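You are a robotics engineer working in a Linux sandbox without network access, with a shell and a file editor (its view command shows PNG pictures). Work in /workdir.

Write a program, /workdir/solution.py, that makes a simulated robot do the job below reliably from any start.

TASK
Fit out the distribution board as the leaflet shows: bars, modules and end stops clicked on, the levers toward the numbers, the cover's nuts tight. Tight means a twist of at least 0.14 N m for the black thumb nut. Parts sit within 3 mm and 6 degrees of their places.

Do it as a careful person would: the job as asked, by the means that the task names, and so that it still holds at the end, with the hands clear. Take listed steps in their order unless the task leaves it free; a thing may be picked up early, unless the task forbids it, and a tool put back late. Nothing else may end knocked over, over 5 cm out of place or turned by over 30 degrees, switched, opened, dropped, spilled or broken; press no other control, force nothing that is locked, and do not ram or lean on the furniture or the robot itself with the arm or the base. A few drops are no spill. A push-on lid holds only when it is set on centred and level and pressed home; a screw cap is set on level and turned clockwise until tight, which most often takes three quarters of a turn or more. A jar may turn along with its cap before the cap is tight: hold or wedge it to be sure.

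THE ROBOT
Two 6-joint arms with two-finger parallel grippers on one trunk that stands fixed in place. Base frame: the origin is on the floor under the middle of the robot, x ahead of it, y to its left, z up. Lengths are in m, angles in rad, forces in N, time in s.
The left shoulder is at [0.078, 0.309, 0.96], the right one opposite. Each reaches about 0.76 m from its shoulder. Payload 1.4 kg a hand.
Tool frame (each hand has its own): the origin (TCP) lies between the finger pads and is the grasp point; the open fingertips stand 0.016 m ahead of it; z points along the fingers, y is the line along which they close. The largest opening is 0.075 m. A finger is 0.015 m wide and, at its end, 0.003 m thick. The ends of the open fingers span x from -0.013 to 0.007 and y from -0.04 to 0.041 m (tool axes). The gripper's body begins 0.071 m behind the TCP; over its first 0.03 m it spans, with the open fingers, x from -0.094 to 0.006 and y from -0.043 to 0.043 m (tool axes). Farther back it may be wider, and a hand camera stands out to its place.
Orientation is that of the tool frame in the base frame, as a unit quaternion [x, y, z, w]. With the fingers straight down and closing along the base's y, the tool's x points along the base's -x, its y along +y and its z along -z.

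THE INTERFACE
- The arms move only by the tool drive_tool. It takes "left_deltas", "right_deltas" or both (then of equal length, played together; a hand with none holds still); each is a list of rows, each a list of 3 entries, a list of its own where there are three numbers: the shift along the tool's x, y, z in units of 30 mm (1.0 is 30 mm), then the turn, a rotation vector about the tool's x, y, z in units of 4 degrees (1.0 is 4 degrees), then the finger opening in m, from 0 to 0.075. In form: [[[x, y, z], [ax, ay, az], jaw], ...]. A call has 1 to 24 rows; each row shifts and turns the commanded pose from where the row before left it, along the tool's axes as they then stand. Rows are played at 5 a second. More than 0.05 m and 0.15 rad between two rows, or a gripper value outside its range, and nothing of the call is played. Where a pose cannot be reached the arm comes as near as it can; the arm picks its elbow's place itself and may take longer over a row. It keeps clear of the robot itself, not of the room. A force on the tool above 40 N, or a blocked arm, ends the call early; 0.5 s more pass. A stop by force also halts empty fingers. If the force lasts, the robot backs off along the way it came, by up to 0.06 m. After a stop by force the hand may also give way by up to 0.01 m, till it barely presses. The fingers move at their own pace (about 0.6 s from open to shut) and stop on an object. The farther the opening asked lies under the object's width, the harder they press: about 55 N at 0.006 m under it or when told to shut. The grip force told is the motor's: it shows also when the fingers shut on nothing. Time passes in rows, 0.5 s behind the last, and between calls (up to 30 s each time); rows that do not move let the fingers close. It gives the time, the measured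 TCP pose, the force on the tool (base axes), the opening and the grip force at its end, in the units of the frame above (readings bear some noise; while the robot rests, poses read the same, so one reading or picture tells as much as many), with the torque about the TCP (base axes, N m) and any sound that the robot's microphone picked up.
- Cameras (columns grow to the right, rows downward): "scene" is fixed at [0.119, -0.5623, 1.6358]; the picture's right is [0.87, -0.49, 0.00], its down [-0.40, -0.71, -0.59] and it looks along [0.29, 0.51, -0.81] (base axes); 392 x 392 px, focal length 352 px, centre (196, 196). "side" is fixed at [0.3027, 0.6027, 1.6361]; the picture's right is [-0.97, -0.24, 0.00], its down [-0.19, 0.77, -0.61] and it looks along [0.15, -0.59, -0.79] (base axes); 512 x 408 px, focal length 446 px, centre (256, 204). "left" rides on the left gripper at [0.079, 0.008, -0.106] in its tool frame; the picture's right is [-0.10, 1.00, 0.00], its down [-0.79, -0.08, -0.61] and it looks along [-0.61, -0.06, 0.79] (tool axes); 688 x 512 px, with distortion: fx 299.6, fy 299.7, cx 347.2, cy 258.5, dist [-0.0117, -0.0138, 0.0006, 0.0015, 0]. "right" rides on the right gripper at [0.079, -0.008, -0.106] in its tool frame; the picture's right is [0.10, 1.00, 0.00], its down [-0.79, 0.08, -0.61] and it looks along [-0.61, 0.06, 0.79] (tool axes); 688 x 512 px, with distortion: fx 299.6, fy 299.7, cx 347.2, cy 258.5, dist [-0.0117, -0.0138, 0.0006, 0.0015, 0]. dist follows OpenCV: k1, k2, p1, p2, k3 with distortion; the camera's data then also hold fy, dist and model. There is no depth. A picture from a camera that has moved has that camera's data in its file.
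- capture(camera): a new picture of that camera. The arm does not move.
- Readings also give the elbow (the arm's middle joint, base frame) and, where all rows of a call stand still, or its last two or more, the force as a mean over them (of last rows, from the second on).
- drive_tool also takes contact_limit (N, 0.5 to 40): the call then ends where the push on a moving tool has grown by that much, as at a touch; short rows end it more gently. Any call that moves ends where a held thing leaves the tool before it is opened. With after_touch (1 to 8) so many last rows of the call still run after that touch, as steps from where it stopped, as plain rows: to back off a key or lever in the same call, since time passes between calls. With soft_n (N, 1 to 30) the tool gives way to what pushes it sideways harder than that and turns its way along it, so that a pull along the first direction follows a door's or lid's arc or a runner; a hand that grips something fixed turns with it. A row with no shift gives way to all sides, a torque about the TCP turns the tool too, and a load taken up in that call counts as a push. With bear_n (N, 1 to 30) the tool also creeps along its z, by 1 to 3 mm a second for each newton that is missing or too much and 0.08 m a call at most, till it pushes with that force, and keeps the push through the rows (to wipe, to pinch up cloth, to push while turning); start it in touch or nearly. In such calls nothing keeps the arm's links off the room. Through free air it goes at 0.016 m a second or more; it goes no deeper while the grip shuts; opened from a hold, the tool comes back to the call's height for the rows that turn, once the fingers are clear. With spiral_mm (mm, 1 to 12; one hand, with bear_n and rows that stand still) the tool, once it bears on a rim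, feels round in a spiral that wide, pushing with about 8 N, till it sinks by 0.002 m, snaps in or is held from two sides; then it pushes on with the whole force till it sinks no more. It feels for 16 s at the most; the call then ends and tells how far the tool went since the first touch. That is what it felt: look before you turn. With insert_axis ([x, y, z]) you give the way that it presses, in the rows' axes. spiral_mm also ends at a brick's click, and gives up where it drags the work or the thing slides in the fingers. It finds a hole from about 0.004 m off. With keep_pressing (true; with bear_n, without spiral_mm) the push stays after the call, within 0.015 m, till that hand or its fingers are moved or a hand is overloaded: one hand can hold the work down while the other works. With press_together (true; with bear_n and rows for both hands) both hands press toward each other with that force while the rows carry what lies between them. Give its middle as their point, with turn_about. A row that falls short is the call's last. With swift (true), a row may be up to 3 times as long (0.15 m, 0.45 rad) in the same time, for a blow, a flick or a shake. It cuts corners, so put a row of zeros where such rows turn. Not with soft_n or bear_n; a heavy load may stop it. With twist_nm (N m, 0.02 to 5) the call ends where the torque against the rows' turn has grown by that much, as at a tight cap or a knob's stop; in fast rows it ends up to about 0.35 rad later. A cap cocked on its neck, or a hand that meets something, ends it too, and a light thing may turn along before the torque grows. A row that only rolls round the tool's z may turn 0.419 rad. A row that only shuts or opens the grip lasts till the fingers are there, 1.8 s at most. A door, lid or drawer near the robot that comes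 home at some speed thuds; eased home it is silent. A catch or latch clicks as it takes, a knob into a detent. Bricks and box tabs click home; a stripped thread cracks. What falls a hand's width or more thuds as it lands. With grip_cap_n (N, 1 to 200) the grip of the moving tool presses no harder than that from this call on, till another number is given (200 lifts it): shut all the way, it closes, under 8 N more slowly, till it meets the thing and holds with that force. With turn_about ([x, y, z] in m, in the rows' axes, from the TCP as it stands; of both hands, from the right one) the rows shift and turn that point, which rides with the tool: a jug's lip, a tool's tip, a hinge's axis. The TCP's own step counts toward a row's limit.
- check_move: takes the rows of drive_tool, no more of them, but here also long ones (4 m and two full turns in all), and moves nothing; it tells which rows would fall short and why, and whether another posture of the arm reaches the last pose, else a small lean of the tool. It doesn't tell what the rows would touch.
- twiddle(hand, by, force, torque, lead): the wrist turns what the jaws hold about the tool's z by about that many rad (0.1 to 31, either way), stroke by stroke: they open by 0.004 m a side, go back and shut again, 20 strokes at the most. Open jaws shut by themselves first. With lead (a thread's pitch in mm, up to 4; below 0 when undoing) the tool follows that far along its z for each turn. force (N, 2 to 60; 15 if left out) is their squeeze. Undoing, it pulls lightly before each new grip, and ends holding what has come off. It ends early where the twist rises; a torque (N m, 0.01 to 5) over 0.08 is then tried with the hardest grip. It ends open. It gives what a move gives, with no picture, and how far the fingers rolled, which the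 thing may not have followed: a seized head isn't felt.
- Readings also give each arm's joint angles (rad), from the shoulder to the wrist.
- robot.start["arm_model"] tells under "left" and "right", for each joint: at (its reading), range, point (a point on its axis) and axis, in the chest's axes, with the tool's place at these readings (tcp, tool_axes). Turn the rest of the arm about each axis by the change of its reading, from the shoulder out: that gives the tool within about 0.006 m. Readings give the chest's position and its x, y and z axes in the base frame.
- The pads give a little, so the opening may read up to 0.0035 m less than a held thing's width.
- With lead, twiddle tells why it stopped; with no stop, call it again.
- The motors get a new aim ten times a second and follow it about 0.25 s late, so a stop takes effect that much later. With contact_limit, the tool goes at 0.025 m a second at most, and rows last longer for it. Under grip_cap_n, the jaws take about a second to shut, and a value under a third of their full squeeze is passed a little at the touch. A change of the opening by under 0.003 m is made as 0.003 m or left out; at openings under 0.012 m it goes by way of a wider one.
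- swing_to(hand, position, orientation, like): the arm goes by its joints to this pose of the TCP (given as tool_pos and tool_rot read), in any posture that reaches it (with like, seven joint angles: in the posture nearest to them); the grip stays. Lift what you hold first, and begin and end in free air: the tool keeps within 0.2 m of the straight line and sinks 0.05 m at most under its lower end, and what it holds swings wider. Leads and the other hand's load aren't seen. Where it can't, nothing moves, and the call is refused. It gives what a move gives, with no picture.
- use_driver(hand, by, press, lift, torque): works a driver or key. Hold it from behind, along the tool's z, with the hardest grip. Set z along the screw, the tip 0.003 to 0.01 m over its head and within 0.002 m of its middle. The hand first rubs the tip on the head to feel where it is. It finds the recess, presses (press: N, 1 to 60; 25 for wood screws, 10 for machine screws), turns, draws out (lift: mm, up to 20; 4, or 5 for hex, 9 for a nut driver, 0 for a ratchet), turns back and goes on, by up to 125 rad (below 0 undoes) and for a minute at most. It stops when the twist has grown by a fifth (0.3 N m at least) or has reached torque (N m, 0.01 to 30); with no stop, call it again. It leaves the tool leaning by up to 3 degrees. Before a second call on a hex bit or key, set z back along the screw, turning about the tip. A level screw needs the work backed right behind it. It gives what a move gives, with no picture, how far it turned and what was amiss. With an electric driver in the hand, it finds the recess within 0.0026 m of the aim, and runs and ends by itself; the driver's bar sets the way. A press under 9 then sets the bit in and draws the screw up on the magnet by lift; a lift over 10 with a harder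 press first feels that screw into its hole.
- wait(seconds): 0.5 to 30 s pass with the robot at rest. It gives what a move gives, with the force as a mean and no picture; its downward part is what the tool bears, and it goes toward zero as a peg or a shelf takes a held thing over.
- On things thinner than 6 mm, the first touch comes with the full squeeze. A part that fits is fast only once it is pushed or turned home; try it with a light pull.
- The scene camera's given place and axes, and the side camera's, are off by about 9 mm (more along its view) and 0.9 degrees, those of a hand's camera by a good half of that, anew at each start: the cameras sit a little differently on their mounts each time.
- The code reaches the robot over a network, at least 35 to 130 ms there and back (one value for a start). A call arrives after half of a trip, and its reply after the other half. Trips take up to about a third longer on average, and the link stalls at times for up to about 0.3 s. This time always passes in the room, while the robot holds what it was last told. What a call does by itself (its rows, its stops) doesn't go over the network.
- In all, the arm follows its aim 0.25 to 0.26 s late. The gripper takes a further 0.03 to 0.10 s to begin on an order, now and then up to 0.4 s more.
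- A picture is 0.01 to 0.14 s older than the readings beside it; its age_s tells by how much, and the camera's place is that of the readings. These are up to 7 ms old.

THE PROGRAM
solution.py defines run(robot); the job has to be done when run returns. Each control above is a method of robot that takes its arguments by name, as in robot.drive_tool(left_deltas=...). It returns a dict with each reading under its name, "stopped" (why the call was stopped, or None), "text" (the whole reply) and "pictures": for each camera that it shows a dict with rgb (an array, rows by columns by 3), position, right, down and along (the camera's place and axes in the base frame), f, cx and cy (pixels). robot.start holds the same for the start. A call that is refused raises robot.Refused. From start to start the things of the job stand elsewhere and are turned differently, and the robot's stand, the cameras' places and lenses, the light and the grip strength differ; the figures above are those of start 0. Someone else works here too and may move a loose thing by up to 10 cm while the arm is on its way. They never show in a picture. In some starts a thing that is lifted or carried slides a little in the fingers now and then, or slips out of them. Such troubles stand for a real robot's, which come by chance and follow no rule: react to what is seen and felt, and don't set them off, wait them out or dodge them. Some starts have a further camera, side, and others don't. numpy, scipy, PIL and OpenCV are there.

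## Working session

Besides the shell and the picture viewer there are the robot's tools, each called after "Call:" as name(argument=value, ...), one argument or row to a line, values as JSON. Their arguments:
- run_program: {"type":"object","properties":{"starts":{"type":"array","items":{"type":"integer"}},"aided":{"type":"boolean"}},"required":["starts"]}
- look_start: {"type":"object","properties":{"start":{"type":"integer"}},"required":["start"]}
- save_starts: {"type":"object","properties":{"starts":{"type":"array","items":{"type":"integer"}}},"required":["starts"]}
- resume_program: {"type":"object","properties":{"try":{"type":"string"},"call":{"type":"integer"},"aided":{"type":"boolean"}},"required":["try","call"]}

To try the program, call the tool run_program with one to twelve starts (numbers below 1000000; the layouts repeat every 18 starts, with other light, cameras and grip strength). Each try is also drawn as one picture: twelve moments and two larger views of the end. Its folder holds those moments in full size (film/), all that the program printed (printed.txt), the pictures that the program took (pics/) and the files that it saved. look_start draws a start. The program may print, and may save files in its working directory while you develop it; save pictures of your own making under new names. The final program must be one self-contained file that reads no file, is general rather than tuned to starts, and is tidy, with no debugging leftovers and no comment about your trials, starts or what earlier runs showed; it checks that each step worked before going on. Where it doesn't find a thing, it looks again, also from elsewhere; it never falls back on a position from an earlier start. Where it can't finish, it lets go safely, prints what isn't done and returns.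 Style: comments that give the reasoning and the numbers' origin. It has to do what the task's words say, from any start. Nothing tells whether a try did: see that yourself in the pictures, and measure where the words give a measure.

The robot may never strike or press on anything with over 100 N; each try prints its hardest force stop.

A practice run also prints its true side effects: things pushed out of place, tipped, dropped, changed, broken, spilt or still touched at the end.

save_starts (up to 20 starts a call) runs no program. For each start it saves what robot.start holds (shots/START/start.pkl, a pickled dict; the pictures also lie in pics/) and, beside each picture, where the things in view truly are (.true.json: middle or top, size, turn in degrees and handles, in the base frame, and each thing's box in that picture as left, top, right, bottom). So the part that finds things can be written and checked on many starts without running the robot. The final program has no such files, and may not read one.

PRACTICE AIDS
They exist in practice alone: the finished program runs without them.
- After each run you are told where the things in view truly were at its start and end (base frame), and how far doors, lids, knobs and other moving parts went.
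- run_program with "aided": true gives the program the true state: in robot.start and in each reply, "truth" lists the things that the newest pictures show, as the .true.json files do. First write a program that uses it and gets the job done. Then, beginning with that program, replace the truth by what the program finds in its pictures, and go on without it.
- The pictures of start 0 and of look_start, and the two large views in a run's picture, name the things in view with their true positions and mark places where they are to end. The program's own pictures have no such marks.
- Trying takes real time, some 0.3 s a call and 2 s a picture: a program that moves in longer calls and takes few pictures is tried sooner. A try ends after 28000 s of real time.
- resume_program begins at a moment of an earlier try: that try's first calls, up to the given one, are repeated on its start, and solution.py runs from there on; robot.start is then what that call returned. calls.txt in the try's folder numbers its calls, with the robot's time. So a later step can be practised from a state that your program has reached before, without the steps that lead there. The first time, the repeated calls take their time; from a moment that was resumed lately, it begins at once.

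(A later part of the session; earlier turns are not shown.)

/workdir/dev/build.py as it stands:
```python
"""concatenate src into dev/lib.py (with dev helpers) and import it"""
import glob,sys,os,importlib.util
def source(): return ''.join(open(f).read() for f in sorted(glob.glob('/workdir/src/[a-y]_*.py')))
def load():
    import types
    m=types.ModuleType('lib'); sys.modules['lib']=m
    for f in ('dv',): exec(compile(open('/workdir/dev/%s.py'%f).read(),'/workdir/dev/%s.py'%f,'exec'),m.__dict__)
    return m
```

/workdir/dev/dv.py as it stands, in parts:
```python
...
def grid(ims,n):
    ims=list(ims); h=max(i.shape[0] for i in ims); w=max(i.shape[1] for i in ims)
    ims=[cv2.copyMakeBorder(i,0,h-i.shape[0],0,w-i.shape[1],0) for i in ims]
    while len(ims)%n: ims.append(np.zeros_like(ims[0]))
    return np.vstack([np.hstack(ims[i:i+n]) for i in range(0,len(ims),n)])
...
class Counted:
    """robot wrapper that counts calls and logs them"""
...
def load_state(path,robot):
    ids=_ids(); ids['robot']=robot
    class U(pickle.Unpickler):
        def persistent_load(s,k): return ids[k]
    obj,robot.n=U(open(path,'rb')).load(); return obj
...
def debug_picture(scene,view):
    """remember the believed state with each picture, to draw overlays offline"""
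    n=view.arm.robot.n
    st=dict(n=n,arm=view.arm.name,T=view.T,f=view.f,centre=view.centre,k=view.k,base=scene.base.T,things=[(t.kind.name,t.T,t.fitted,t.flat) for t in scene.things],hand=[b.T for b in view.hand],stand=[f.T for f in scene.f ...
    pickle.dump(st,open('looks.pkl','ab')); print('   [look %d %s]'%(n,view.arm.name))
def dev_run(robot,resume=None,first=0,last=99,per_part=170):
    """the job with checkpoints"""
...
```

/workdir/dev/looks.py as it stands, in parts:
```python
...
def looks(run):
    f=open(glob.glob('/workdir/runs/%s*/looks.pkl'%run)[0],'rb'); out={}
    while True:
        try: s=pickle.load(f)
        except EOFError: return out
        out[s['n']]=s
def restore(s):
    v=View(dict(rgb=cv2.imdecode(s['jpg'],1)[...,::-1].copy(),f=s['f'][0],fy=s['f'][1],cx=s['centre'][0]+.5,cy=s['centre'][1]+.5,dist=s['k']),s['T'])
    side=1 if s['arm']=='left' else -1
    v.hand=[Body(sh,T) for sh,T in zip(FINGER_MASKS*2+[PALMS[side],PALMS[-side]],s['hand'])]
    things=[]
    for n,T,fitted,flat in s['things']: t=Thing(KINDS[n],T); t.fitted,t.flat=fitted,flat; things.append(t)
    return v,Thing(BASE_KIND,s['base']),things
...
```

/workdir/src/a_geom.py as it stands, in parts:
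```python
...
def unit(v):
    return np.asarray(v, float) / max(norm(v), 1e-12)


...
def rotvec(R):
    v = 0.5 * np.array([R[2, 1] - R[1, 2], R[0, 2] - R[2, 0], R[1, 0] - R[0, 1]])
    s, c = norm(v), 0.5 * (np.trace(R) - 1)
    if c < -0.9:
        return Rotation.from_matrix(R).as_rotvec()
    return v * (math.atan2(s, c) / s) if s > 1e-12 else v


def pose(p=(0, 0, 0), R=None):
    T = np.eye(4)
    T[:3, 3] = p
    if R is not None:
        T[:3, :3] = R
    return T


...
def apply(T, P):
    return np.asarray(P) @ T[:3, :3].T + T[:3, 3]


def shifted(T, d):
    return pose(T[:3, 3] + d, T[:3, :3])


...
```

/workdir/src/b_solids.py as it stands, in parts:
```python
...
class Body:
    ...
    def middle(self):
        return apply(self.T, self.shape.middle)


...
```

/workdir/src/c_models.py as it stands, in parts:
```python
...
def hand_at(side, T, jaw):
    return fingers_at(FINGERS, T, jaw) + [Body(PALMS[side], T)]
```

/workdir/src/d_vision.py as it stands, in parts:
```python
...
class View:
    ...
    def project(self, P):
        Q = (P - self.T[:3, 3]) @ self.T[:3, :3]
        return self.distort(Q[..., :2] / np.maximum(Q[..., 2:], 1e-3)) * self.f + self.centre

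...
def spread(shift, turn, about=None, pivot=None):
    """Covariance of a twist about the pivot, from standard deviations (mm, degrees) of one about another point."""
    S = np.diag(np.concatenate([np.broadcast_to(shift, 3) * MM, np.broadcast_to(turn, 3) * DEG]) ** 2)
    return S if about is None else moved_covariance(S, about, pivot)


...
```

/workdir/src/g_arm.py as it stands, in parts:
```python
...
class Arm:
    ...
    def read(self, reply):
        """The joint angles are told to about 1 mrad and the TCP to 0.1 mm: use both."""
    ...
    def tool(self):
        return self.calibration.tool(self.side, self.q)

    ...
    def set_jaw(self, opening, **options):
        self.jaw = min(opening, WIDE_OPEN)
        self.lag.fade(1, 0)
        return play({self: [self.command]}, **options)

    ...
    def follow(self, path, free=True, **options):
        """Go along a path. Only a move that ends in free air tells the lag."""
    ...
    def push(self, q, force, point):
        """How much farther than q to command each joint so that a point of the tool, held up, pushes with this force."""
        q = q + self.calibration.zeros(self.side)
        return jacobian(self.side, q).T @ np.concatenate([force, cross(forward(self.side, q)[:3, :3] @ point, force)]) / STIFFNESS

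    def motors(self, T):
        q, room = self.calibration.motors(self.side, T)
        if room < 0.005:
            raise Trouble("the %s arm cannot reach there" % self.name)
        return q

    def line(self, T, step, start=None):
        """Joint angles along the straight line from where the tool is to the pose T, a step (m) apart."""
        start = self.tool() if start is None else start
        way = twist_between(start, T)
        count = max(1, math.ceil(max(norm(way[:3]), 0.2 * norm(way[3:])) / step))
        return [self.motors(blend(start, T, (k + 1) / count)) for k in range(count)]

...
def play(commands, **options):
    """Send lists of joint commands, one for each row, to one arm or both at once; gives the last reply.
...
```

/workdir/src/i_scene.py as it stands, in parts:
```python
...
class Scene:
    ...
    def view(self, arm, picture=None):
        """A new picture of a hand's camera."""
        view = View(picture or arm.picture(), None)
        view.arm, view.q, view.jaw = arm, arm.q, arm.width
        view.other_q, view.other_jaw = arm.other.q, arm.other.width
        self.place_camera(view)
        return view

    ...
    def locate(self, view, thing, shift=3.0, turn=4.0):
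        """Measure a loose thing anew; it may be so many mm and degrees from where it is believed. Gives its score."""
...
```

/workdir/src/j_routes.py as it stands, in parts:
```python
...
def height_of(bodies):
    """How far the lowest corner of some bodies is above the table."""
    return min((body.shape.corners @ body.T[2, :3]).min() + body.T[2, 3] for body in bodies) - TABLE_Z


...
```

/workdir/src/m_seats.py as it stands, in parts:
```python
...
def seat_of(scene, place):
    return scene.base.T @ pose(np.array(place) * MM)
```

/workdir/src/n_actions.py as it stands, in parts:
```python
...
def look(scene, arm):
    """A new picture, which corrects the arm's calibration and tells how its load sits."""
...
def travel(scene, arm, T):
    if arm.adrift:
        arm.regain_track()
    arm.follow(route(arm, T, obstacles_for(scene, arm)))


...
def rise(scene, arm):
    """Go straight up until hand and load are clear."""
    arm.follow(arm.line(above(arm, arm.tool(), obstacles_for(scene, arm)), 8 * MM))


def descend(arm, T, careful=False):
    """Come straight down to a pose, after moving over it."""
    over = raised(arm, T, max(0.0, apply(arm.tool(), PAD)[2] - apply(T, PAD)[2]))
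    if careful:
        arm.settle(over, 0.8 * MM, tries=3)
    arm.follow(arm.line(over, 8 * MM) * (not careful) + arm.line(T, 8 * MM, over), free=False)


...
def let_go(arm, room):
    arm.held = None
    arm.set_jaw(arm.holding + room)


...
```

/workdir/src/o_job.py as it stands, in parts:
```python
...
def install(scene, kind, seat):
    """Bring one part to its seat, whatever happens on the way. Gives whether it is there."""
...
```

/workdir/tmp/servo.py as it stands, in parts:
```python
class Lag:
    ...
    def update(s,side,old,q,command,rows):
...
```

View /workdir/tmp/a.png

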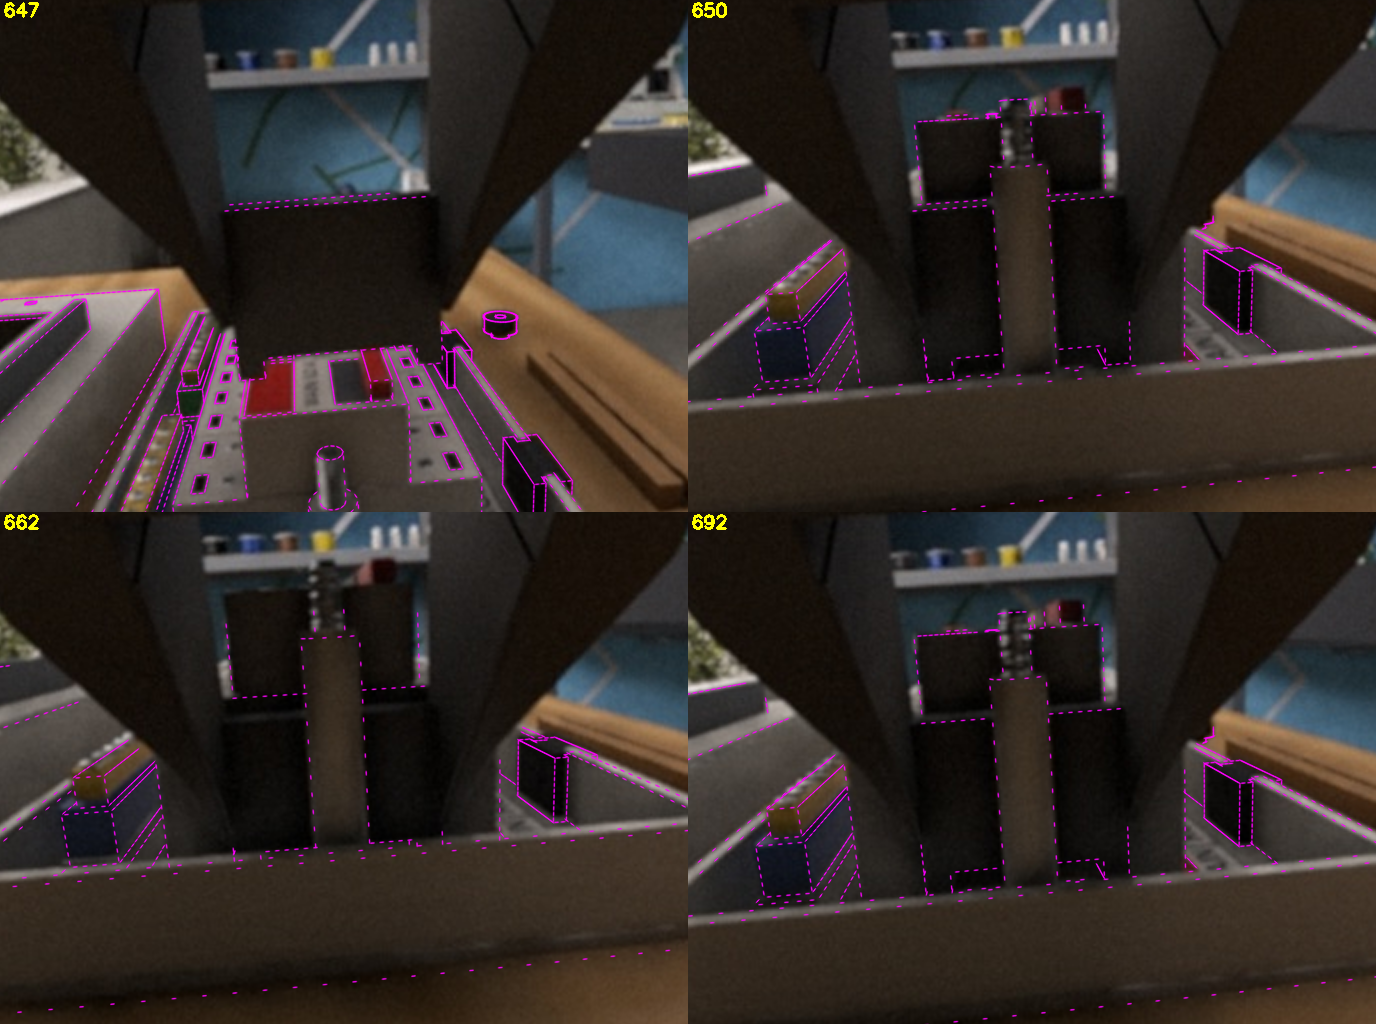

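```bash
cd /workdir; cat > solution.py <<'E'
import sys; sys.path.insert(0,'/workdir/dev'); import build; lib=build.load(); globals().update({k:v for k,v in vars(lib).items() if not k.startswith('__')})
lib.DEBUG=1
def press(arm,force,point):
    q=arm.q.copy(); more=arm.push(q,unit(force),point); arm.heard=''; z0=arm.held.T[2,3]
    for f in (8,14,18,22,26,30,34,38):
        try: play({arm:[q+f*more]*3})
        except Trouble as e: print('   * stop',str(e)[:80]); break
        print('   * f',f,'F',arm.force,'T',arm.torque,'dz %.1f'%((arm.held.T[2,3]-z0)/MM),'w %.1f'%(arm.width/MM),arm.heard)
        if arm.heard: break
    if not arm.adrift: play({arm:[arm.q+s*f*more for s in (.6,.3,.1)]})
    return bool(arm.heard)
lib.press=press
@logged
def run(robot): dev_run(robot,resume='/workdir/runs/041_start3/a104.state',first=1,last=2,per_part=90)
E
grep -n "def load" -A12 dev/build.py
```

```text
4:def load():
5-    import types
6-    m=types.ModuleType('lib'); sys.modules['lib']=m
7-    for f in ('dv',): exec(compile(open('/workdir/dev/%s.py'%f).read(),'/workdir/dev/%s.py'%f,'exec'),m.__dict__)
8-    return m
```

Call:
resume_program(
  try="041_start3",
  call=104,
  aided=true,
)

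```text
start 3: the program ran to its end; ended at 274 s after 91 calls; force stops 0; side effects: board earth is still touched; picture: runs/043_start3/film.png
truly, at the start (base frame, m): black cable entry middle [0.421, 0.22, 0.751], turned 25.0 degrees; black cable entry middle [0.501, -0.472, 0.751], turned 170.0 degrees; copper busbar middle [0.439, -0.119, 0.743], turned -85.0 degrees; board cover middle [0.722, -0.133, 0.771], turned -86.0 degrees; wide red main switch middle [0.749, 0.105, 0.758], turned 38.0 degrees; wide black leakage breaker middle [0.644, -0.482, 0.758], turned -76.0 degrees; yellow band breaker middle [0.626, 0.073, 0.778], turned -90.0 degrees; blue band breaker middle [0.436, 0.1, 0.778], turned -92.0 degrees; blue band breaker middle [0.623, -0.368, 0.778], turned -81.0 degrees; red band breaker middle [0.488, -0.323, 0.778], turned -99.0 degrees; green band breaker middle [0.615, 0.154, 0.778], turned -66.0 degrees; red band breaker middle [0.496, 0.05, 0.778], turned -84.0 degrees; green band breaker middle [0.456, -0.384, 0.778], turned -83.0 degrees; plain blank module middle [0.78, -0.388, 0.749], turned -127.0 degrees; grey end stop middle [0.631, 0.25, 0.745], turned 103.0 degrees; black thumb nut middle [0.556, 0.226, 0.747], turned -139.0 degrees
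truly, at the end (base frame, m): black cable entry middle [0.421, 0.22, 0.751], turned 25.0 degrees; black cable entry middle [0.501, -0.472, 0.751], turned 170.0 degrees; copper busbar middle [0.439, -0.119, 0.743], turned -85.0 degrees; board cover middle [0.722, -0.133, 0.771], turned -86.0 degrees; wide red main switch middle [0.749, 0.105, 0.758], turned 38.0 degrees; wide black leakage breaker middle [0.644, -0.482, 0.758], turned -76.0 degrees; yellow band breaker middle [0.626, 0.073, 0.778], turned -90.0 degrees; blue band breaker middle [0.436, 0.1, 0.778], turned -92.0 degrees; blue band breaker middle [0.623, -0.368, 0.778], turned -81.0 degrees; red band breaker middle [0.488, -0.323, 0.778], turned -99.0 degrees; green band breaker middle [0.615, 0.154, 0.778], turned -66.0 degrees; red band breaker middle [0.496, 0.05, 0.778], turned -84.0 degrees; green band breaker middle [0.456, -0.384, 0.778], turned -83.0 degrees; plain blank module middle [0.78, -0.388, 0.749], turned -127.0 degrees; grey end stop middle [0.631, 0.25, 0.745], turned 103.0 degrees; black thumb nut middle [0.556, 0.226, 0.747], turned -139.0 degrees
EXC
```

```bash
cd /workdir; grep -v -E "anchor|STATE|look|settle" runs/043*/log.txt | cut -c1-170 | head -70
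```

```text
===== 1 green bar
PLAN green bar fiR21/12 2.9 t=0 call 104 cpu 2
   held green bar edges 0.67/0 colours 0.85 shown 0.97 [ 0.   0.1 -0.1][-0.   0.2  0.3] wide 0.68 [ 0.2 -0.1 -2. ][-0.2 -0.9  0.4]
   held green bar edges 0.74/0 colours 0.87 shown 0.97 [ 0.1  0.1 -0.1][-0.   0.1  0.3] wide 0.72 [ 0.1  0.1 -0.2][-0.7  0.3  0.5]
   hover off [1.3 0.3 6.1] turn [-0.   0.1 -0. ] F [ 2.2 -0.6  1.6] w 12.2 [ 0.439 -0.119  0.743]
   lowered off [1.5 1.2 2.5] turn [ 0.1 -0.3  0. ] F [-1.3  0.1  3.8] w 12.2 [ 0.439 -0.119  0.743] aim [0. 0.]
   * f 8 F [-0.9 -0.2  7.3] T [-0.12  0.22 -0.02] dz -3.5 w 12.2 
   * f 14 F [-1.5  0.3 14. ] T [-0.06  0.09  0.08] dz -4.9 w 12.2 
   * f 18 F [ 2.6  0.6 16.1] T [-0.06  0.15  0.01] dz -5.6 w 12.2 
   * f 22 F [-3.  -0.2 20.1] T [ 0.03 -0.09  0.02] dz -6.8 w 12.2 
   * f 26 F [ 3.5  0.1 24.5] T [0.12 0.01 0.08] dz -8.8 w 12.2 
   * f 30 F [ 1.1  0.1 27.1] T [ 0.07 -0.11  0.08] dz -14.0 w 12.2 
   [call 119 drive_tool] stopped in row 3 (right hand): the arm was blocked; the commanded pose is now the measured one {'stopped in row 3 (right hand)': 'the arm was blo
   * stop the right arm was stopped: stopped in row 3 (right hand): the arm was blocked; t
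   pressed off [ 0.2  1.2 -0.3] turn [ 0.1 -0.5  0.1] F [ 0.6 -0.3  4.2] w 12.2 [ 0.439 -0.119  0.743] False
   hover off [-3.1 -0.7  4.7] turn [-0.2  1.2  0.1] F [-2.1 -0.1  0.4] w 12.2 [ 0.439 -0.119  0.743]
   lowered off [-3.6 -1.1  3.4] turn [-0.3  1.1  0.1] F [-1.  -0.3  8.3] w 12.2 [ 0.439 -0.119  0.743] aim [-0.  -0.5]
   * f 8 F [ 4.1  1.  10.1] T [ 0.05 -0.08  0.03] dz -0.5 w 12.2 
   * f 14 F [ 5.   0.3 16.2] T [ 0.11 -0.15  0.01] dz -1.7 w 12.2 
   * f 18 F [ 0.   0.1 18.8] T [ 0.12 -0.19  0.04] dz -2.4 w 12.2 
   * f 22 F [ 0.7 -0.2 23.1] T [ 0.12 -0.28  0.04] dz -4.8 w 12.2 
   * f 26 F [ 3.2  0.6 26.6] T [ 0.12 -0.37  0.03] dz -7.7 w 12.2 
   [call 131 drive_tool] stopped in row 3 (right hand): the arm was blocked; the commanded pose is now the measured one {'stopped in row 3 (right hand)': 'the arm was blo
   * stop the right arm was stopped: stopped in row 3 (right hand): the arm was blocked; t
   pressed off [-2.6 -0.2  3.7] turn [0.1 0.7 0.1] F [7.1 1.4 4.2] w 12.2 [ 0.439 -0.119  0.743] False
   held green bar edges 0.75/0 colours 0.86 shown 0.97 [-0.   0.  -0.2][0.  0.1 0.2] wide 0.70 [ 0.2 -0.2 -2.4][ 0.1 -1.   0.4]
   hover off [-3.1 -2.4  5.5] turn [-0.3  0.9 -0.1] F [-13.6  -2.3   0.5] w 12.2 [ 0.439 -0.119  0.743]
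   lowered off [-3.9 -0.8  4. ] turn [-0.2  0.9  0. ] F [ 6.3 -0.4  7. ] w 12.2 [ 0.439 -0.119  0.743] aim [-0.  -0.5]
   * f 8 F [ 6.1 -0.1 10.9] T [ 0.08 -0.1  -0.03] dz -1.0 w 12.2 
   * f 14 F [-0.6 -0.1 16.4] T [ 0.07 -0.18  0.  ] dz -2.3 w 12.2 
   * f 18 F [-3.3 -0.7 19.2] T [ 0.12 -0.26  0.  ] dz -2.9 w 12.2 
   * f 22 F [-0.8  0.1 23.6] T [ 0.18 -0.39  0.03] dz -5.3 w 12.2 
   * f 26 F [ 1.2  0.3 27.1] T [ 0.26 -0.54  0.07] dz -8.8 w 12.2 
   [call 144 drive_tool] stopped in row 3 (right hand): the arm was blocked; the commanded pose is now the measured one {'stopped in row 3 (right hand)': 'the arm was blo
   * stop the right arm was stopped: stopped in row 3 (right hand): the arm was blocked; t
   pressed off [-4.1 -1.8  4.3] turn [-0.1  0.6 -0.1] F [ 1.8 -0.7  2.3] w 12.2 [ 0.439 -0.119  0.743] False
   hover off [-3.8 -1.3  4.6] turn [-0.1  0.9 -0. ] F [-0.6  0.2  0.8] w 12.2 [ 0.439 -0.119  0.743]
   lowered off [-3.9 -0.9  3.7] turn [-0.3  0.9 -0. ] F [-6.6 -0.7  6.3] w 12.2 [ 0.439 -0.119  0.743] aim [-0.  -0.5]
   * f 8 F [ 5.8 -0.2 10.8] T [ 0.04 -0.08  0.02] dz -0.4 w 12.2 
   * f 14 F [-0.9 -0.3 15.8] T [-0.02 -0.21  0.03] dz -2.0 w 12.2 
   * f 18 F [-2.6 -0.2 20.7] T [ 0.14 -0.33  0.04] dz -2.7 w 12.2 
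   * f 22 F [-0.3 -0.2 23.3] T [ 0.12 -0.31  0.05] dz -5.1 w 12.2 
   * f 26 F [ 1.4  0.8 26.8] T [ 0.07 -0.42  0.06] dz -9.5 w 12.2 
   [call 156 drive_tool] stopped in row 3 (right hand): the arm was blocked; the commanded pose is now the measured one {'stopped in row 3 (right hand)': 'the arm was blo
   * stop the right arm was stopped: stopped in row 3 (right hand): the arm was blocked; t
   pressed off [-3.2 -1.5  4.2] turn [-0.1  0.6 -0.1] F [2.9 0.1 2.1] w 12.2 [ 0.439 -0.119  0.743] False
   held green bar edges 0.67/0 colours 0.85 shown 0.97 [-0.   0.1 -0.2][0.1 0.1 0.2] wide 0.73 [ 0.   0.  -0.5][0.4 0.4 0.1]
   hover off [-3.7 -1.7  4.8] turn [-0.4  1.2  0.3] F [-9.9 -1.7  0.7] w 12.2 [ 0.439 -0.119  0.743]
   lowered off [-4.3 -1.6  3.6] turn [-0.1  0.8 -0. ] F [3.6 0.5 8.2] w 12.2 [ 0.439 -0.119  0.743] aim [-0.  -0.5]
   * f 8 F [ 2.9  0.3 10.5] T [-0.04 -0.09 -0.01] dz -0.7 w 12.2 
   * f 14 F [-0.1  0.2 15.9] T [ 0.03 -0.18 -0.03] dz -1.8 w 12.2 
   * f 18 F [ 2.1  0.6 20.7] T [ 0.06 -0.25  0.01] dz -3.2 w 12.2 
   * f 22 F [-4.9  0.1 23. ] T [ 0.06 -0.41 -0.02] dz -4.8 w 12.2 
   * f 26 F [ 2.3  0.9 27.5] T [ 0.09 -0.41  0.1 ] dz -9.1 w 12.2 
   [call 169 drive_tool] stopped in row 3 (right hand): the arm was blocked; the commanded pose is now the measured one {'stopped in row 3 (right hand)': 'the arm was blo
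   * stop the right arm was stopped: stopped in row 3 (right hand): the arm was blocked; t
   pressed off [-4.  -1.5  4.2] turn [-0.1  0.6 -0.1] F [2.1 0.1 2.3] w 12.2 [ 0.439 -0.119  0.743] False
   hover off [-3.  -0.9  5.3] turn [-0.1  0.8  0.1] F [14.2  2.2  0.5] w 12.2 [ 0.439 -0.119  0.743]
   lowered off [-3.8 -0.4  3.6] turn [-0.3  0.9  0.2] F [-12.4  -1.4   6.5] w 12.2 [ 0.439 -0.119  0.743] aim [-0.  -0.5]
   * f 8 F [-4.8 -0.4  9.5] T [ 0.14 -0.14 -0.07] dz -0.7 w 12.2 
   * f 14 F [ 3.   0.7 15.2] T [ 0.12 -0.21 -0.01] dz -1.6 w 12.2 
   * f 18 F [ 3.2  0.3 19.5] T [ 0.07 -0.25  0.02] dz -3.3 w 12.2 
   * f 22 F [-1.9 -0.1 22.8] T [ 0.12 -0.34  0.03] dz -4.9 w 12.2 
   * f 26 F [-3.7  0.2 25.9] T [ 0.15 -0.52  0.07] dz -10.0 w 12.2 
   [call 181 drive_tool] stopped in row 3 (right hand): the arm was blocked; the commanded pose is now the measured one {'stopped in row 3 (right hand)': 'the arm was blo
   * stop the right arm was stopped: stopped in row 3 (right hand): the arm was blocked; t
   pressed off [-3.4 -1.   4. ] turn [-0.1  0.6  0. ] F [3.  0.9 3.6] w 12.2 [ 0.439 -0.119  0.743] False
   held green bar edges 0.67/0 colours 0.86 shown 0.97 [ 0.   0.2 -0.1][0.1 0.1 0.3] wide 0.69 [ 0.   0.1 -0.5][0.6 0.5 0.1]
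green bar: something is in the way of the green bar
PLAN green bar fiR21/12 2.9 t=266 call 188 cpu 5
```

```bash
cd /workdir; cat > solution.py <<'E'
import sys; sys.path.insert(0,'/workdir/dev'); import build; lib=build.load(); globals().update({k:v for k,v in vars(lib).items() if not k.startswith('__')})
lib.DEBUG=1
old=lib.press
class Done(Exception): pass
def press(arm,force,point):
    c=old(arm,force,point); z=(arm.held.T[2,3]-TABLE_Z)/MM-14; print('   * z',z,c)
    if z<1.6 and not c: raise Done()
    return c
lib.press=press
@logged
def run(robot):
    robot=Counted(robot); scene=load_state('/workdir/runs/041_start3/a104.state',robot); L,R=scene.arms; robot.limit=robot.n+130
    seat=seat_of(scene,SEATS[1][1]); thing=R.held
    try: install(scene,thing.kind,seat); return
    except Done: pass
    T=R.tool(); look(scene,R); let_go(R,TIGHT_ROOM); thing.T=seat; look(scene,R); rise(scene,R); scene.locate(look(scene,R),thing,2,2); thing.T=seat
    R.jaw=.075
    for yaw,tilt,y in ((180,10,-.05),(180,10,.03)):
        P=pose(apply(scene.base.T,(0.0,y,.07)),scene.base.T[:3,:3]@ry(-20*DEG)@DOWN@rz(math.pi))
        for P in (pose(apply(scene.base.T,(0.0,y,.05)),scene.base.T[:3,:3]@ry(-tilt*DEG)@rz(a*DEG)@DOWN) for a in(110,-110,150,-150,70,-70,0) for tilt in(20,30)):
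            if scene.calibration.motors(-1,P)[1]>.1: travel(scene,R,P); look(scene,R); break
E
```

```text
(no output)
```

Call:
resume_program(
  try="041_start3",
  call=104,
)

```text
start 3: the program ran to its end; ended at 207 s after 26 calls; force stops 0; side effects: none; picture: runs/044_start3/film.png
truly, at the start (base frame, m): black cable entry middle [0.421, 0.22, 0.751], turned 25.0 degrees; black cable entry middle [0.501, -0.472, 0.751], turned 170.0 degrees; copper busbar middle [0.439, -0.119, 0.743], turned -85.0 degrees; board cover middle [0.722, -0.133, 0.771], turned -86.0 degrees; wide red main switch middle [0.749, 0.105, 0.758], turned 38.0 degrees; wide black leakage breaker middle [0.644, -0.482, 0.758], turned -76.0 degrees; yellow band breaker middle [0.626, 0.073, 0.778], turned -90.0 degrees; blue band breaker middle [0.436, 0.1, 0.778], turned -92.0 degrees; blue band breaker middle [0.623, -0.368, 0.778], turned -81.0 degrees; red band breaker middle [0.488, -0.323, 0.778], turned -99.0 degrees; green band breaker middle [0.615, 0.154, 0.778], turned -66.0 degrees; red band breaker middle [0.496, 0.05, 0.778], turned -84.0 degrees; green band breaker middle [0.456, -0.384, 0.778], turned -83.0 degrees; plain blank module middle [0.78, -0.388, 0.749], turned -127.0 degrees; grey end stop middle [0.631, 0.25, 0.745], turned 103.0 degrees; black thumb nut middle [0.556, 0.226, 0.747], turned -139.0 degrees
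truly, at the end (base frame, m): black cable entry middle [0.421, 0.22, 0.751], turned 25.0 degrees; black cable entry middle [0.501, -0.472, 0.751], turned 170.0 degrees; copper busbar middle [0.439, -0.119, 0.743], turned -85.0 degrees; board cover middle [0.722, -0.133, 0.771], turned -86.0 degrees; wide red main switch middle [0.749, 0.105, 0.758], turned 38.0 degrees; wide black leakage breaker middle [0.644, -0.482, 0.758], turned -76.0 degrees; yellow band breaker middle [0.626, 0.073, 0.778], turned -90.0 degrees; blue band breaker middle [0.436, 0.1, 0.778], turned -92.0 degrees; blue band breaker middle [0.623, -0.368, 0.778], turned -81.0 degrees; red band breaker middle [0.488, -0.323, 0.778], turned -99.0 degrees; green band breaker middle [0.615, 0.154, 0.778], turned -66.0 degrees; red band breaker middle [0.496, 0.05, 0.778], turned -84.0 degrees; green band breaker middle [0.456, -0.384, 0.778], turned -83.0 degrees; plain blank module middle [0.78, -0.388, 0.749], turned -127.0 degrees; grey end stop middle [0.631, 0.25, 0.745], turned 103.0 degrees; black thumb nut middle [0.556, 0.226, 0.747], turned -139.0 degrees
```

```bash
cd /workdir; grep -v -E "anchor|STATE|settle" runs/044*/log.txt | cut -c1-170 | head -50; python dev/looks.py 044_start3 $(grep -o 'look [0-9]* ' runs/044*/log.txt | tail -4 | cut -d' ' -f2) z
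```

```text
PLAN green bar fiR21/12 2.9 t=0 call 104 cpu 2
   held green bar edges 0.71/0 colours 0.85 shown 0.97 [ 0.1  0.1 -0.1][-0.1  0.3  0.3] wide 0.70 [ 0.  -0.  -0.9][-0.7 -0.2  0.6]
   [look 106 right]
   held green bar edges 0.73/0 colours 0.86 shown 0.97 [-0.   0.  -0.1][-0.   0.1  0.3] wide 0.71 [ 0.1  0.  -0.3][-0.4  0.1  0.4]
   [look 110 right]
   hover off [0.6 0.  9.2] turn [0.  0.1 0.2] F [-3.6  0.   0.1] w 12.2 
   lowered off [0.3 0.2 3.3] turn [ 0.1 -0.3  0.1] F [-3.7 -0.1  4.9] w 12.2  aim [0. 0.]
   * z 3.66541822615142 False
   pressed off [0.2 1.9 3.7] turn [ 0.1 -0.   0.2] F [-15.   -1.8   3.5] w 12.2  False
   hover off [0.6 0.8 8.1] turn [0.1 0.2 0.3] F [-9.7 -1.3 -0.2] w 12.2 
   lowered off [ 2.  -0.9  2.6] turn [ 0.1 -0.6  0. ] F [11.8  1.5  3.6] w 12.2  aim [-0.  -1.2]
   * z 0.25052300967188934 False
   held green bar edges 0.75/0 colours 0.87 shown 0.97 [ 0.1  0.1 -0.1][-0.1  0.3  0.2] wide 0.73 [ 0.1  0.1 -0.2][-1.4  0.4  0.6]
   [look 122 right]
   [look 124 right]
   [look 126 right]
   locate green bar edges 0.64/135 colours 0.83 shown 1.00 [-0.136 -1.189  3.831] [ 2.209 -1.253 -0.001]
   [look 128 right]
   [look 130 right]
wall 54 cpu 3
```

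View /workdir/tmp/a.png

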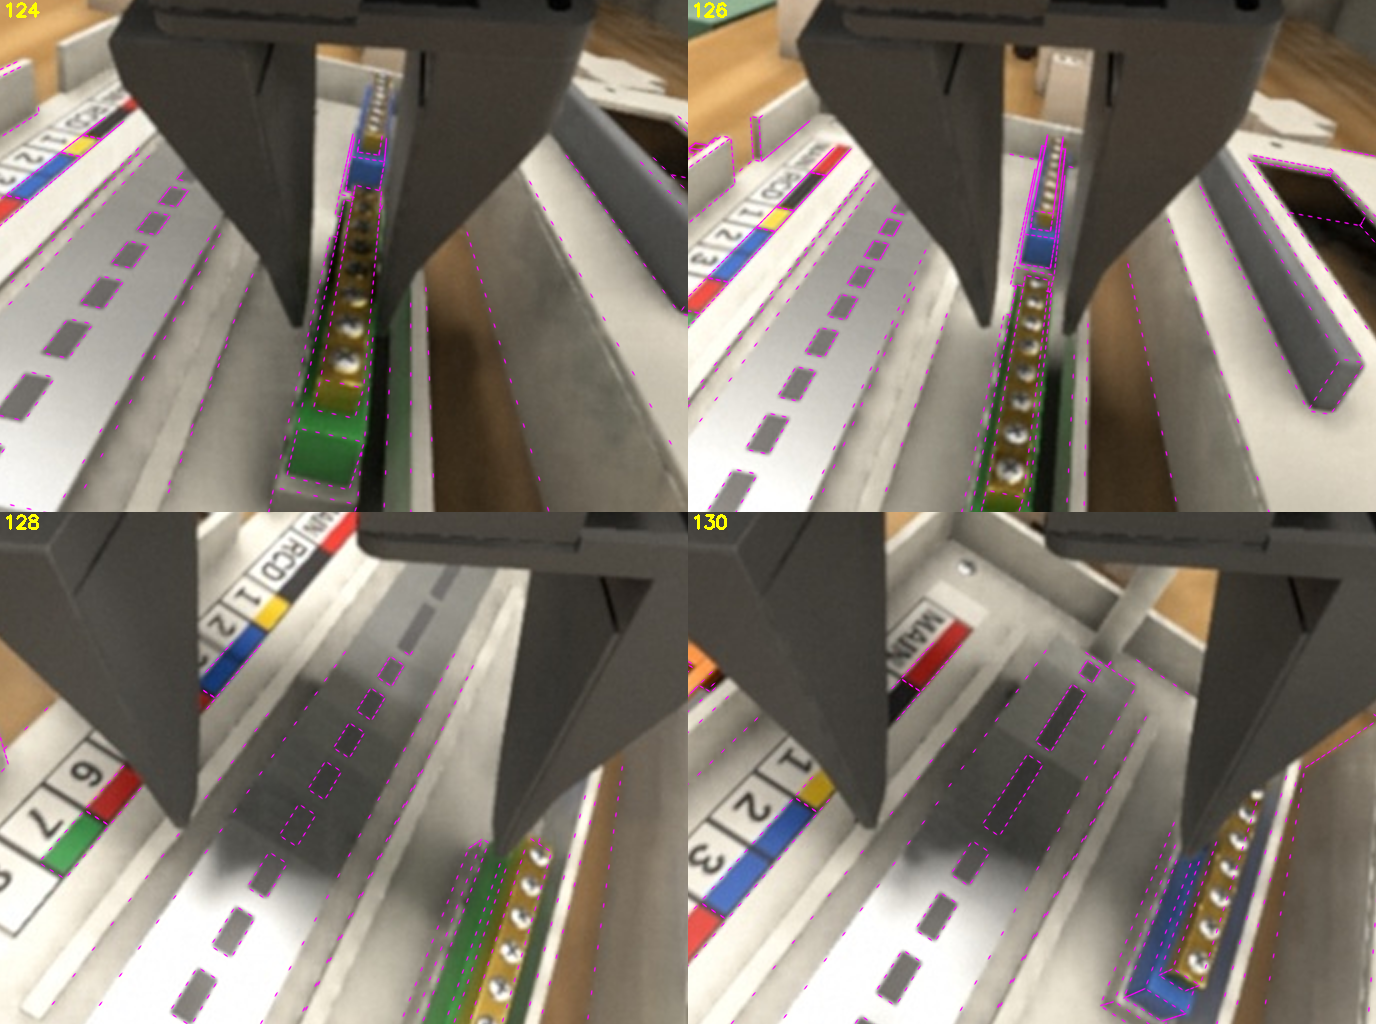

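```bash
cd /workdir; cat > tmp/c1.py <<'E'
import sys; sys.argv=['x']; exec(open('/workdir/dev/looks.py').read().split('if __name')[0])
L=looks('044_start3'); ims=[]
for n,y in((128,-62),(130,62),(126,-62)):
    v,base,things=restore(L[n]); P=apply(base.T,np.array([(x,y+dy,z) for x in(45,80) for dy in(-55,55) for z in(4,38)])*MM); uv=v.project(P)
    x0,y0=np.maximum(uv.min(0),0).astype(int); x1,y1=np.minimum(uv.max(0),v.size).astype(int)
    s=min(520/(x1-x0),800/(y1-y0)); ims.append(cv2.resize(v.rgb[y0:y1,x0:x1,::-1][::-1,::-1],None,fx=s,fy=s,interpolation=cv2.INTER_CUBIC))
    print(n,[ (apply(inv(base.T),t.T[:3,3])/MM,rotvec((inv(base.T)@t.T)[:3,:3])/DEG) for t in things if t.kind.name.endswith(' bar')])
    for t in things:
      if t.kind.name.endswith(' bar'):
        f=fit(v,[t],[base],TABLE,t.middle(),spread(2,3)); print('   ',t.kind.name,'%.2f'%f.score,f.count,base.T[:3,:3].T@f.twist[:3]/MM,f.twist[3:]/DEG)
cv2.imwrite('tmp/a.png',grid(ims,3))
E
python tmp/c1.py
```

```text
128 [(array([61., 62., 14.]), array([ 0., -4.,  0.])), (array([ 61., -62.,  14.]), array([0., 0., 0.]))]
    blue bar 0.00 0 [0. 0. 0.] [0. 0. 0.]
    green bar 0.71 139 [-0.702 -0.149  1.933] [-0.074  0.286  0.144]
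130 [(array([61., 62., 14.]), array([ 0., -4.,  0.])), (array([ 61., -62.,  14.]), array([0., 0., 0.]))]
    blue bar 0.77 102 [ 0.357 -0.106  1.219] [ 0.639  5.046 -0.058]
    green bar 0.78 52 [0.058 0.041 0.289] [-0.759  0.783 -0.196]
126 [(array([61., 62., 14.]), array([ 0., -4.,  0.])), (array([ 61., -62.,  14.]), array([0., 0., 0.]))]
    blue bar 0.51 136 [ 1.131 -0.321  0.2  ] [-0.53   2.708 -0.654]
    green bar 0.62 135 [-0.138 -0.869  3.401] [ 2.592 -1.357 -0.002]
```

View /workdir/tmp/a.png

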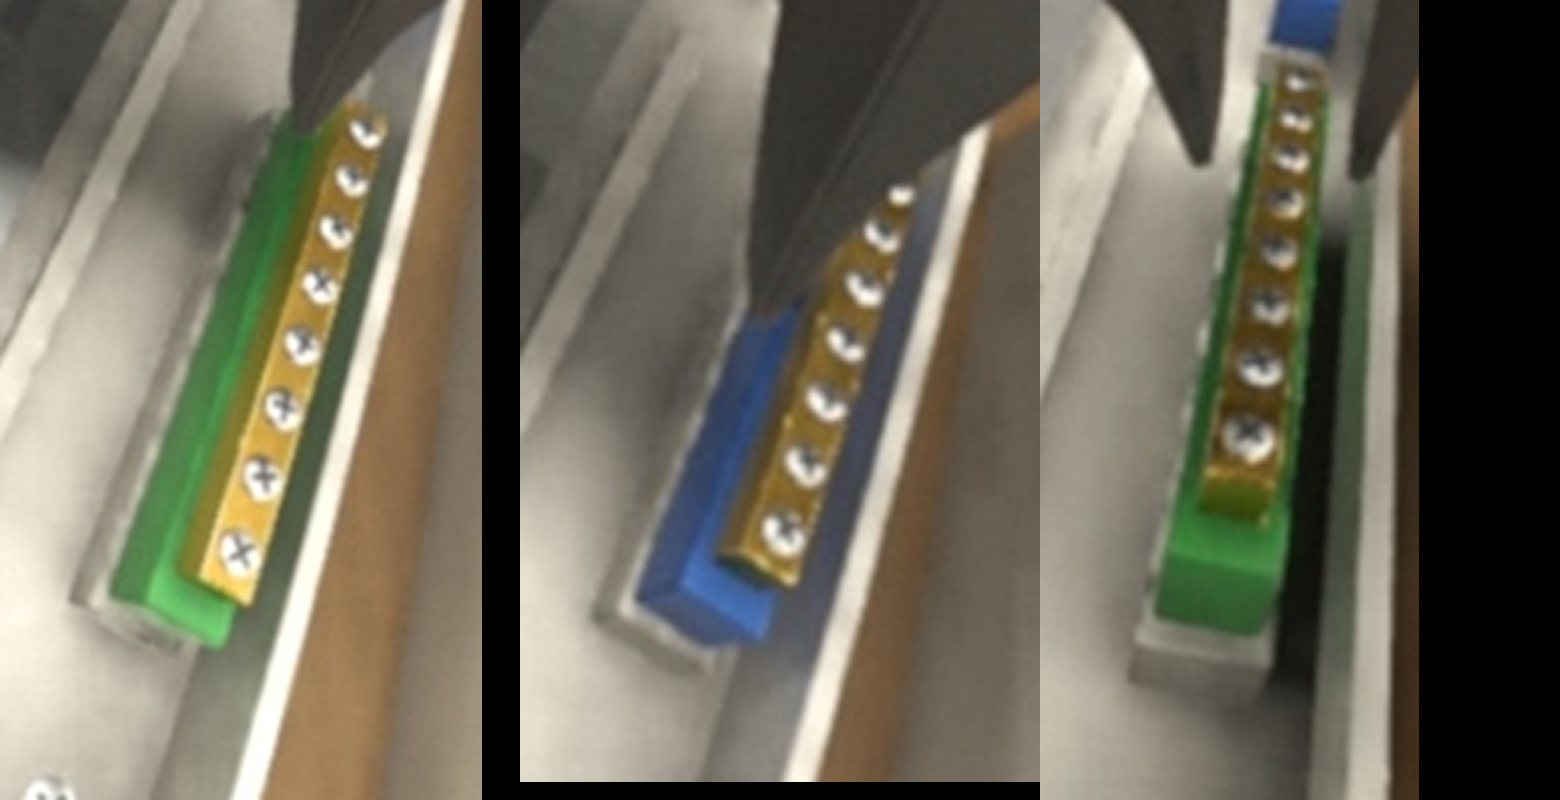

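```bash
cd /workdir; cat > solution.py <<'E'
import sys; sys.path.insert(0,'/workdir/dev'); import build; lib=build.load(); globals().update({k:v for k,v in vars(lib).items() if not k.startswith('__')})
lib.DEBUG=1
old=lib.press
class Done(Exception): pass
def press(arm,force,point):
    c=old(arm,force,point); z=(arm.held.T[2,3]-TABLE_Z)/MM-14; print('   * z',z,c,'tips',height_of(hand_at(arm.side,arm.tool(),arm.width))/MM)
    if z<1.6 and not c: raise Done()
    return c
lib.press=press
@logged
def run(robot):
    robot=Counted(robot); scene=load_state('/workdir/runs/041_start3/a104.state',robot); L,R=scene.arms; robot.limit=robot.n+130
    seat=seat_of(scene,SEATS[1][1]); thing=R.held
    try: install(scene,thing.kind,seat); return
    except Done: pass
    T=R.tool(); let_go(R,TIGHT_ROOM); thing.T=seat; rise(scene,R); R.set_jaw(0); look(scene,R)
    tip=16*MM*Z; P=shifted(T,apply(seat,(0,0,.0217))-apply(T,tip)+2*MM*Z)
    descend(R,P,True); R.follow(R.line(shifted(P,-4*MM*Z),4*MM),free=False); look(scene,R)
    arm=R;q=arm.q.copy(); more=arm.push(q,-Z,tip); arm.heard=''; z0=arm.tool()[2,3]
    for f in (4,8,11,14,18,22,26,30):
        try: play({arm:[q+f*more]*3})
        except Trouble as e: print('   * stop',str(e)[:80]); break
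        print('   * f',f,'F',arm.force,'T',arm.torque,'dz %.1f'%((arm.tool()[2,3]-z0)/MM),arm.heard); look_=scene.view(arm); debug_picture(scene,look_)
        if arm.heard: break
    play({arm:[q]*2}); rise(scene,R)
E
```

```text
(no output)
```

Call:
resume_program(
  try="041_start3",
  call=104,
)

```text
start 3: the program ran to its end; ended at 229 s after 52 calls; force stops 0; side effects: none; picture: runs/045_start3/film.png
truly, at the start (base frame, m): black cable entry middle [0.421, 0.22, 0.751], turned 25.0 degrees; black cable entry middle [0.501, -0.472, 0.751], turned 170.0 degrees; copper busbar middle [0.439, -0.119, 0.743], turned -85.0 degrees; board cover middle [0.722, -0.133, 0.771], turned -86.0 degrees; wide red main switch middle [0.749, 0.105, 0.758], turned 38.0 degrees; wide black leakage breaker middle [0.644, -0.482, 0.758], turned -76.0 degrees; yellow band breaker middle [0.626, 0.073, 0.778], turned -90.0 degrees; blue band breaker middle [0.436, 0.1, 0.778], turned -92.0 degrees; blue band breaker middle [0.623, -0.368, 0.778], turned -81.0 degrees; red band breaker middle [0.488, -0.323, 0.778], turned -99.0 degrees; green band breaker middle [0.615, 0.154, 0.778], turned -66.0 degrees; red band breaker middle [0.496, 0.05, 0.778], turned -84.0 degrees; green band breaker middle [0.456, -0.384, 0.778], turned -83.0 degrees; plain blank module middle [0.78, -0.388, 0.749], turned -127.0 degrees; grey end stop middle [0.631, 0.25, 0.745], turned 103.0 degrees; black thumb nut middle [0.556, 0.226, 0.747], turned -139.0 degrees
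truly, at the end (base frame, m): black cable entry middle [0.421, 0.22, 0.751], turned 25.0 degrees; black cable entry middle [0.501, -0.472, 0.751], turned 170.0 degrees; copper busbar middle [0.439, -0.119, 0.743], turned -85.0 degrees; board cover middle [0.722, -0.133, 0.771], turned -86.0 degrees; wide red main switch middle [0.749, 0.105, 0.758], turned 38.0 degrees; wide black leakage breaker middle [0.644, -0.482, 0.758], turned -76.0 degrees; yellow band breaker middle [0.626, 0.073, 0.778], turned -90.0 degrees; blue band breaker middle [0.436, 0.1, 0.778], turned -92.0 degrees; blue band breaker middle [0.623, -0.368, 0.778], turned -81.0 degrees; red band breaker middle [0.488, -0.323, 0.778], turned -99.0 degrees; green band breaker middle [0.615, 0.154, 0.778], turned -66.0 degrees; red band breaker middle [0.496, 0.05, 0.778], turned -84.0 degrees; green band breaker middle [0.456, -0.384, 0.778], turned -83.0 degrees; plain blank module middle [0.78, -0.388, 0.749], turned -127.0 degrees; grey end stop middle [0.631, 0.25, 0.745], turned 103.0 degrees; black thumb nut middle [0.556, 0.226, 0.747], turned -139.0 degrees
```

```bash
cd /workdir; grep -v -E "anchor|STATE|settle" runs/045*/log.txt | cut -c1-170 | head -50
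```

```text
PLAN green bar fiR21/12 2.9 t=0 call 104 cpu 2
   held green bar edges 0.73/0 colours 0.85 shown 0.97 [ 0.   0.1 -0.1][-0.1  0.2  0.3] wide 0.72 [ 0.   0.  -0.8][-0.8 -0.1  0.5]
   [look 106 right]
   held green bar edges 0.73/0 colours 0.86 shown 0.97 [ 0.1  0.  -0. ][-0.   0.3  0.3] wide 0.74 [ 0.1  0.  -0.2][-0.6  0.6  0.4]
   [look 111 right]
   hover off [ 1.1 -1.1  8.1] turn [-0.2  0.3 -0.1] F [8.1 1.2 0.7] w 12.2 
   lowered off [-0.2 -1.8  3.5] turn [-0.   0.2 -0.3] F [3.2 0.2 3.9] w 12.2  aim [0. 0.]
   * z 2.802804156645923 False tips 20.17457498273356
   pressed off [ 0.6 -0.7  2.8] turn [ 0.2 -0.  -0.1] F [-9.2 -0.6  3.2] w 12.2  False
   hover off [ 3.8  1.1 11.1] turn [-0.  -0.2  0.2] F [ 6.5 -0.4 -1.2] w 12.2 
   lowered off [-0.1 -0.2  3.6] turn [-0.1  0.2  0. ] F [2.5 0.1 5.1] w 12.2  aim [0.  0.2]
   * z 3.478862116816373 False tips 20.95107149979336
   pressed off [-0.  -0.5  3.5] turn [ 0.1  0.5 -0. ] F [-13.3  -0.4   2.8] w 12.2  False
   held green bar edges 0.75/0 colours 0.87 shown 0.97 [ 0.   0.  -0.1][-0.1  0.5  0.2] wide 0.77 [ 0.1 -0.  -0.5][-1.4  0.9  0.5]
   [look 126 right]
   hover off [-1.   0.6  7.9] turn [-0.1  1.   0.1] F [-7.6 -1.1 -0.3] w 12.2 
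   lowered off [1.8 0.8 2.3] turn [-0.  -0.1  0.1] F [ 0.8 -0.6  4.1] w 12.2  aim [0.3 1. ]
   * z 1.4400238993214192 False tips 18.776773938399938
   [look 136 right]
   [look 142 right]
   * f 4 F [0.3 0.8 3.3] T [-0.06  0.   -0.03] dz -0.3 
   [look 144 right]
   * f 8 F [-7.  -0.4  6.7] T [ 0.03 -0.14  0.03] dz -1.6 
   [look 146 right]
   * f 11 F [-5.2 -0.4  9.2] T [ 0.   -0.09  0.02] dz -2.0 
   [look 148 right]
   * f 14 F [ 1.6  0.4 13.5] T [ 0.01 -0.06  0.03] dz -2.7 
   [look 150 right]
   * f 18 F [ 0.8  0.4 17.7] T [ 0.04 -0.07  0.05] dz -3.9 
   [look 152 right]
   [call 153 drive_tool] None {'heard': 'snap'}
   * f 22 F [ 0.1  0.  21. ] T [ 0.01 -0.27  0.08] dz -6.3 snap
   [look 154 right]
wall 86 cpu 3
```

```bash
cd /workdir; cat > solution.py <<'E'
import sys; sys.path.insert(0,'/workdir/dev'); import build; lib=build.load(); globals().update({k:v for k,v in vars(lib).items() if not k.startswith('__')})
lib.DEBUG=1
og=lib.grips_of
def grips(kind):
    g=og(kind)
    if kind.name.endswith(' bar'): g[0]=(X,12,[((0,y,14.5),abs(y)*.01) for y in(-24,-12,0,12,24)])
    return g
lib.grips_of=grips
def press(arm,force,point):
    q=arm.q.copy(); more=arm.push(q,unit(force),point); arm.heard=''; z0=arm.held.T[2,3]
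    for f in (14,18,22,26):
        try: play({arm:[q+f*more]*3})
        except Trouble as e: print('   * stop',str(e)[:80]); break
        print('   * f',f,'F',arm.force,'T',arm.torque,'dz %.1f'%((arm.held.T[2,3]-z0)/MM),'w %.1f'%(arm.width/MM),arm.heard)
        if arm.heard: break
    if not arm.adrift: play({arm:[arm.q+s*f*more for s in (.6,.3,.1)]})
    return bool(arm.heard)
lib.press=press
@logged
def run(robot): dev_run(robot,resume='/workdir/runs/041_start3/a96.state',first=1,last=2,per_part=90)
E
```

```text
(no output)
```

Call:
resume_program(
  try="041_start3",
  call=96,
)

```text
start 3: the program ran to its end; ended at 265 s after 91 calls; force stops 0; side effects: board earth is still touched; picture: runs/046_start3/film.png
truly, at the start (base frame, m): black cable entry middle [0.421, 0.22, 0.751], turned 25.0 degrees; black cable entry middle [0.501, -0.472, 0.751], turned 170.0 degrees; copper busbar middle [0.439, -0.119, 0.743], turned -85.0 degrees; board cover middle [0.722, -0.133, 0.771], turned -86.0 degrees; wide red main switch middle [0.749, 0.105, 0.758], turned 38.0 degrees; wide black leakage breaker middle [0.644, -0.482, 0.758], turned -76.0 degrees; yellow band breaker middle [0.626, 0.073, 0.778], turned -90.0 degrees; blue band breaker middle [0.436, 0.1, 0.778], turned -92.0 degrees; blue band breaker middle [0.623, -0.368, 0.778], turned -81.0 degrees; red band breaker middle [0.488, -0.323, 0.778], turned -99.0 degrees; green band breaker middle [0.615, 0.154, 0.778], turned -66.0 degrees; red band breaker middle [0.496, 0.05, 0.778], turned -84.0 degrees; green band breaker middle [0.456, -0.384, 0.778], turned -83.0 degrees; plain blank module middle [0.78, -0.388, 0.749], turned -127.0 degrees; grey end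 stop middle [0.631, 0.25, 0.745], turned 103.0 degrees; black thumb nut middle [0.556, 0.226, 0.747], turned -139.0 degrees
truly, at the end (base frame, m): black cable entry middle [0.501, -0.472, 0.751], turned 170.0 degrees; copper busbar middle [0.439, -0.119, 0.743], turned -85.0 degrees; board cover middle [0.722, -0.133, 0.771], turned -86.0 degrees; wide red main switch middle [0.749, 0.105, 0.758], turned 38.0 degrees; wide black leakage breaker middle [0.644, -0.482, 0.758], turned -76.0 degrees; yellow band breaker middle [0.626, 0.073, 0.778], turned -90.0 degrees; blue band breaker middle [0.436, 0.1, 0.778], turned -92.0 degrees; blue band breaker middle [0.623, -0.368, 0.778], turned -81.0 degrees; red band breaker middle [0.488, -0.323, 0.778], turned -99.0 degrees; green band breaker middle [0.615, 0.154, 0.778], turned -66.0 degrees; red band breaker middle [0.496, 0.05, 0.778], turned -84.0 degrees; green band breaker middle [0.456, -0.384, 0.778], turned -83.0 degrees; plain blank module middle [0.78, -0.388, 0.749], turned -127.0 degrees; grey end stop middle [0.631, 0.25, 0.745], turned 103.0 degrees; black thumb nut middle [0.556, 0.226, 0.747], turned -139.0 degrees; grey end stop middle [0.422, -0.451, 0.745], turned -41.0 degrees
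EXC
```

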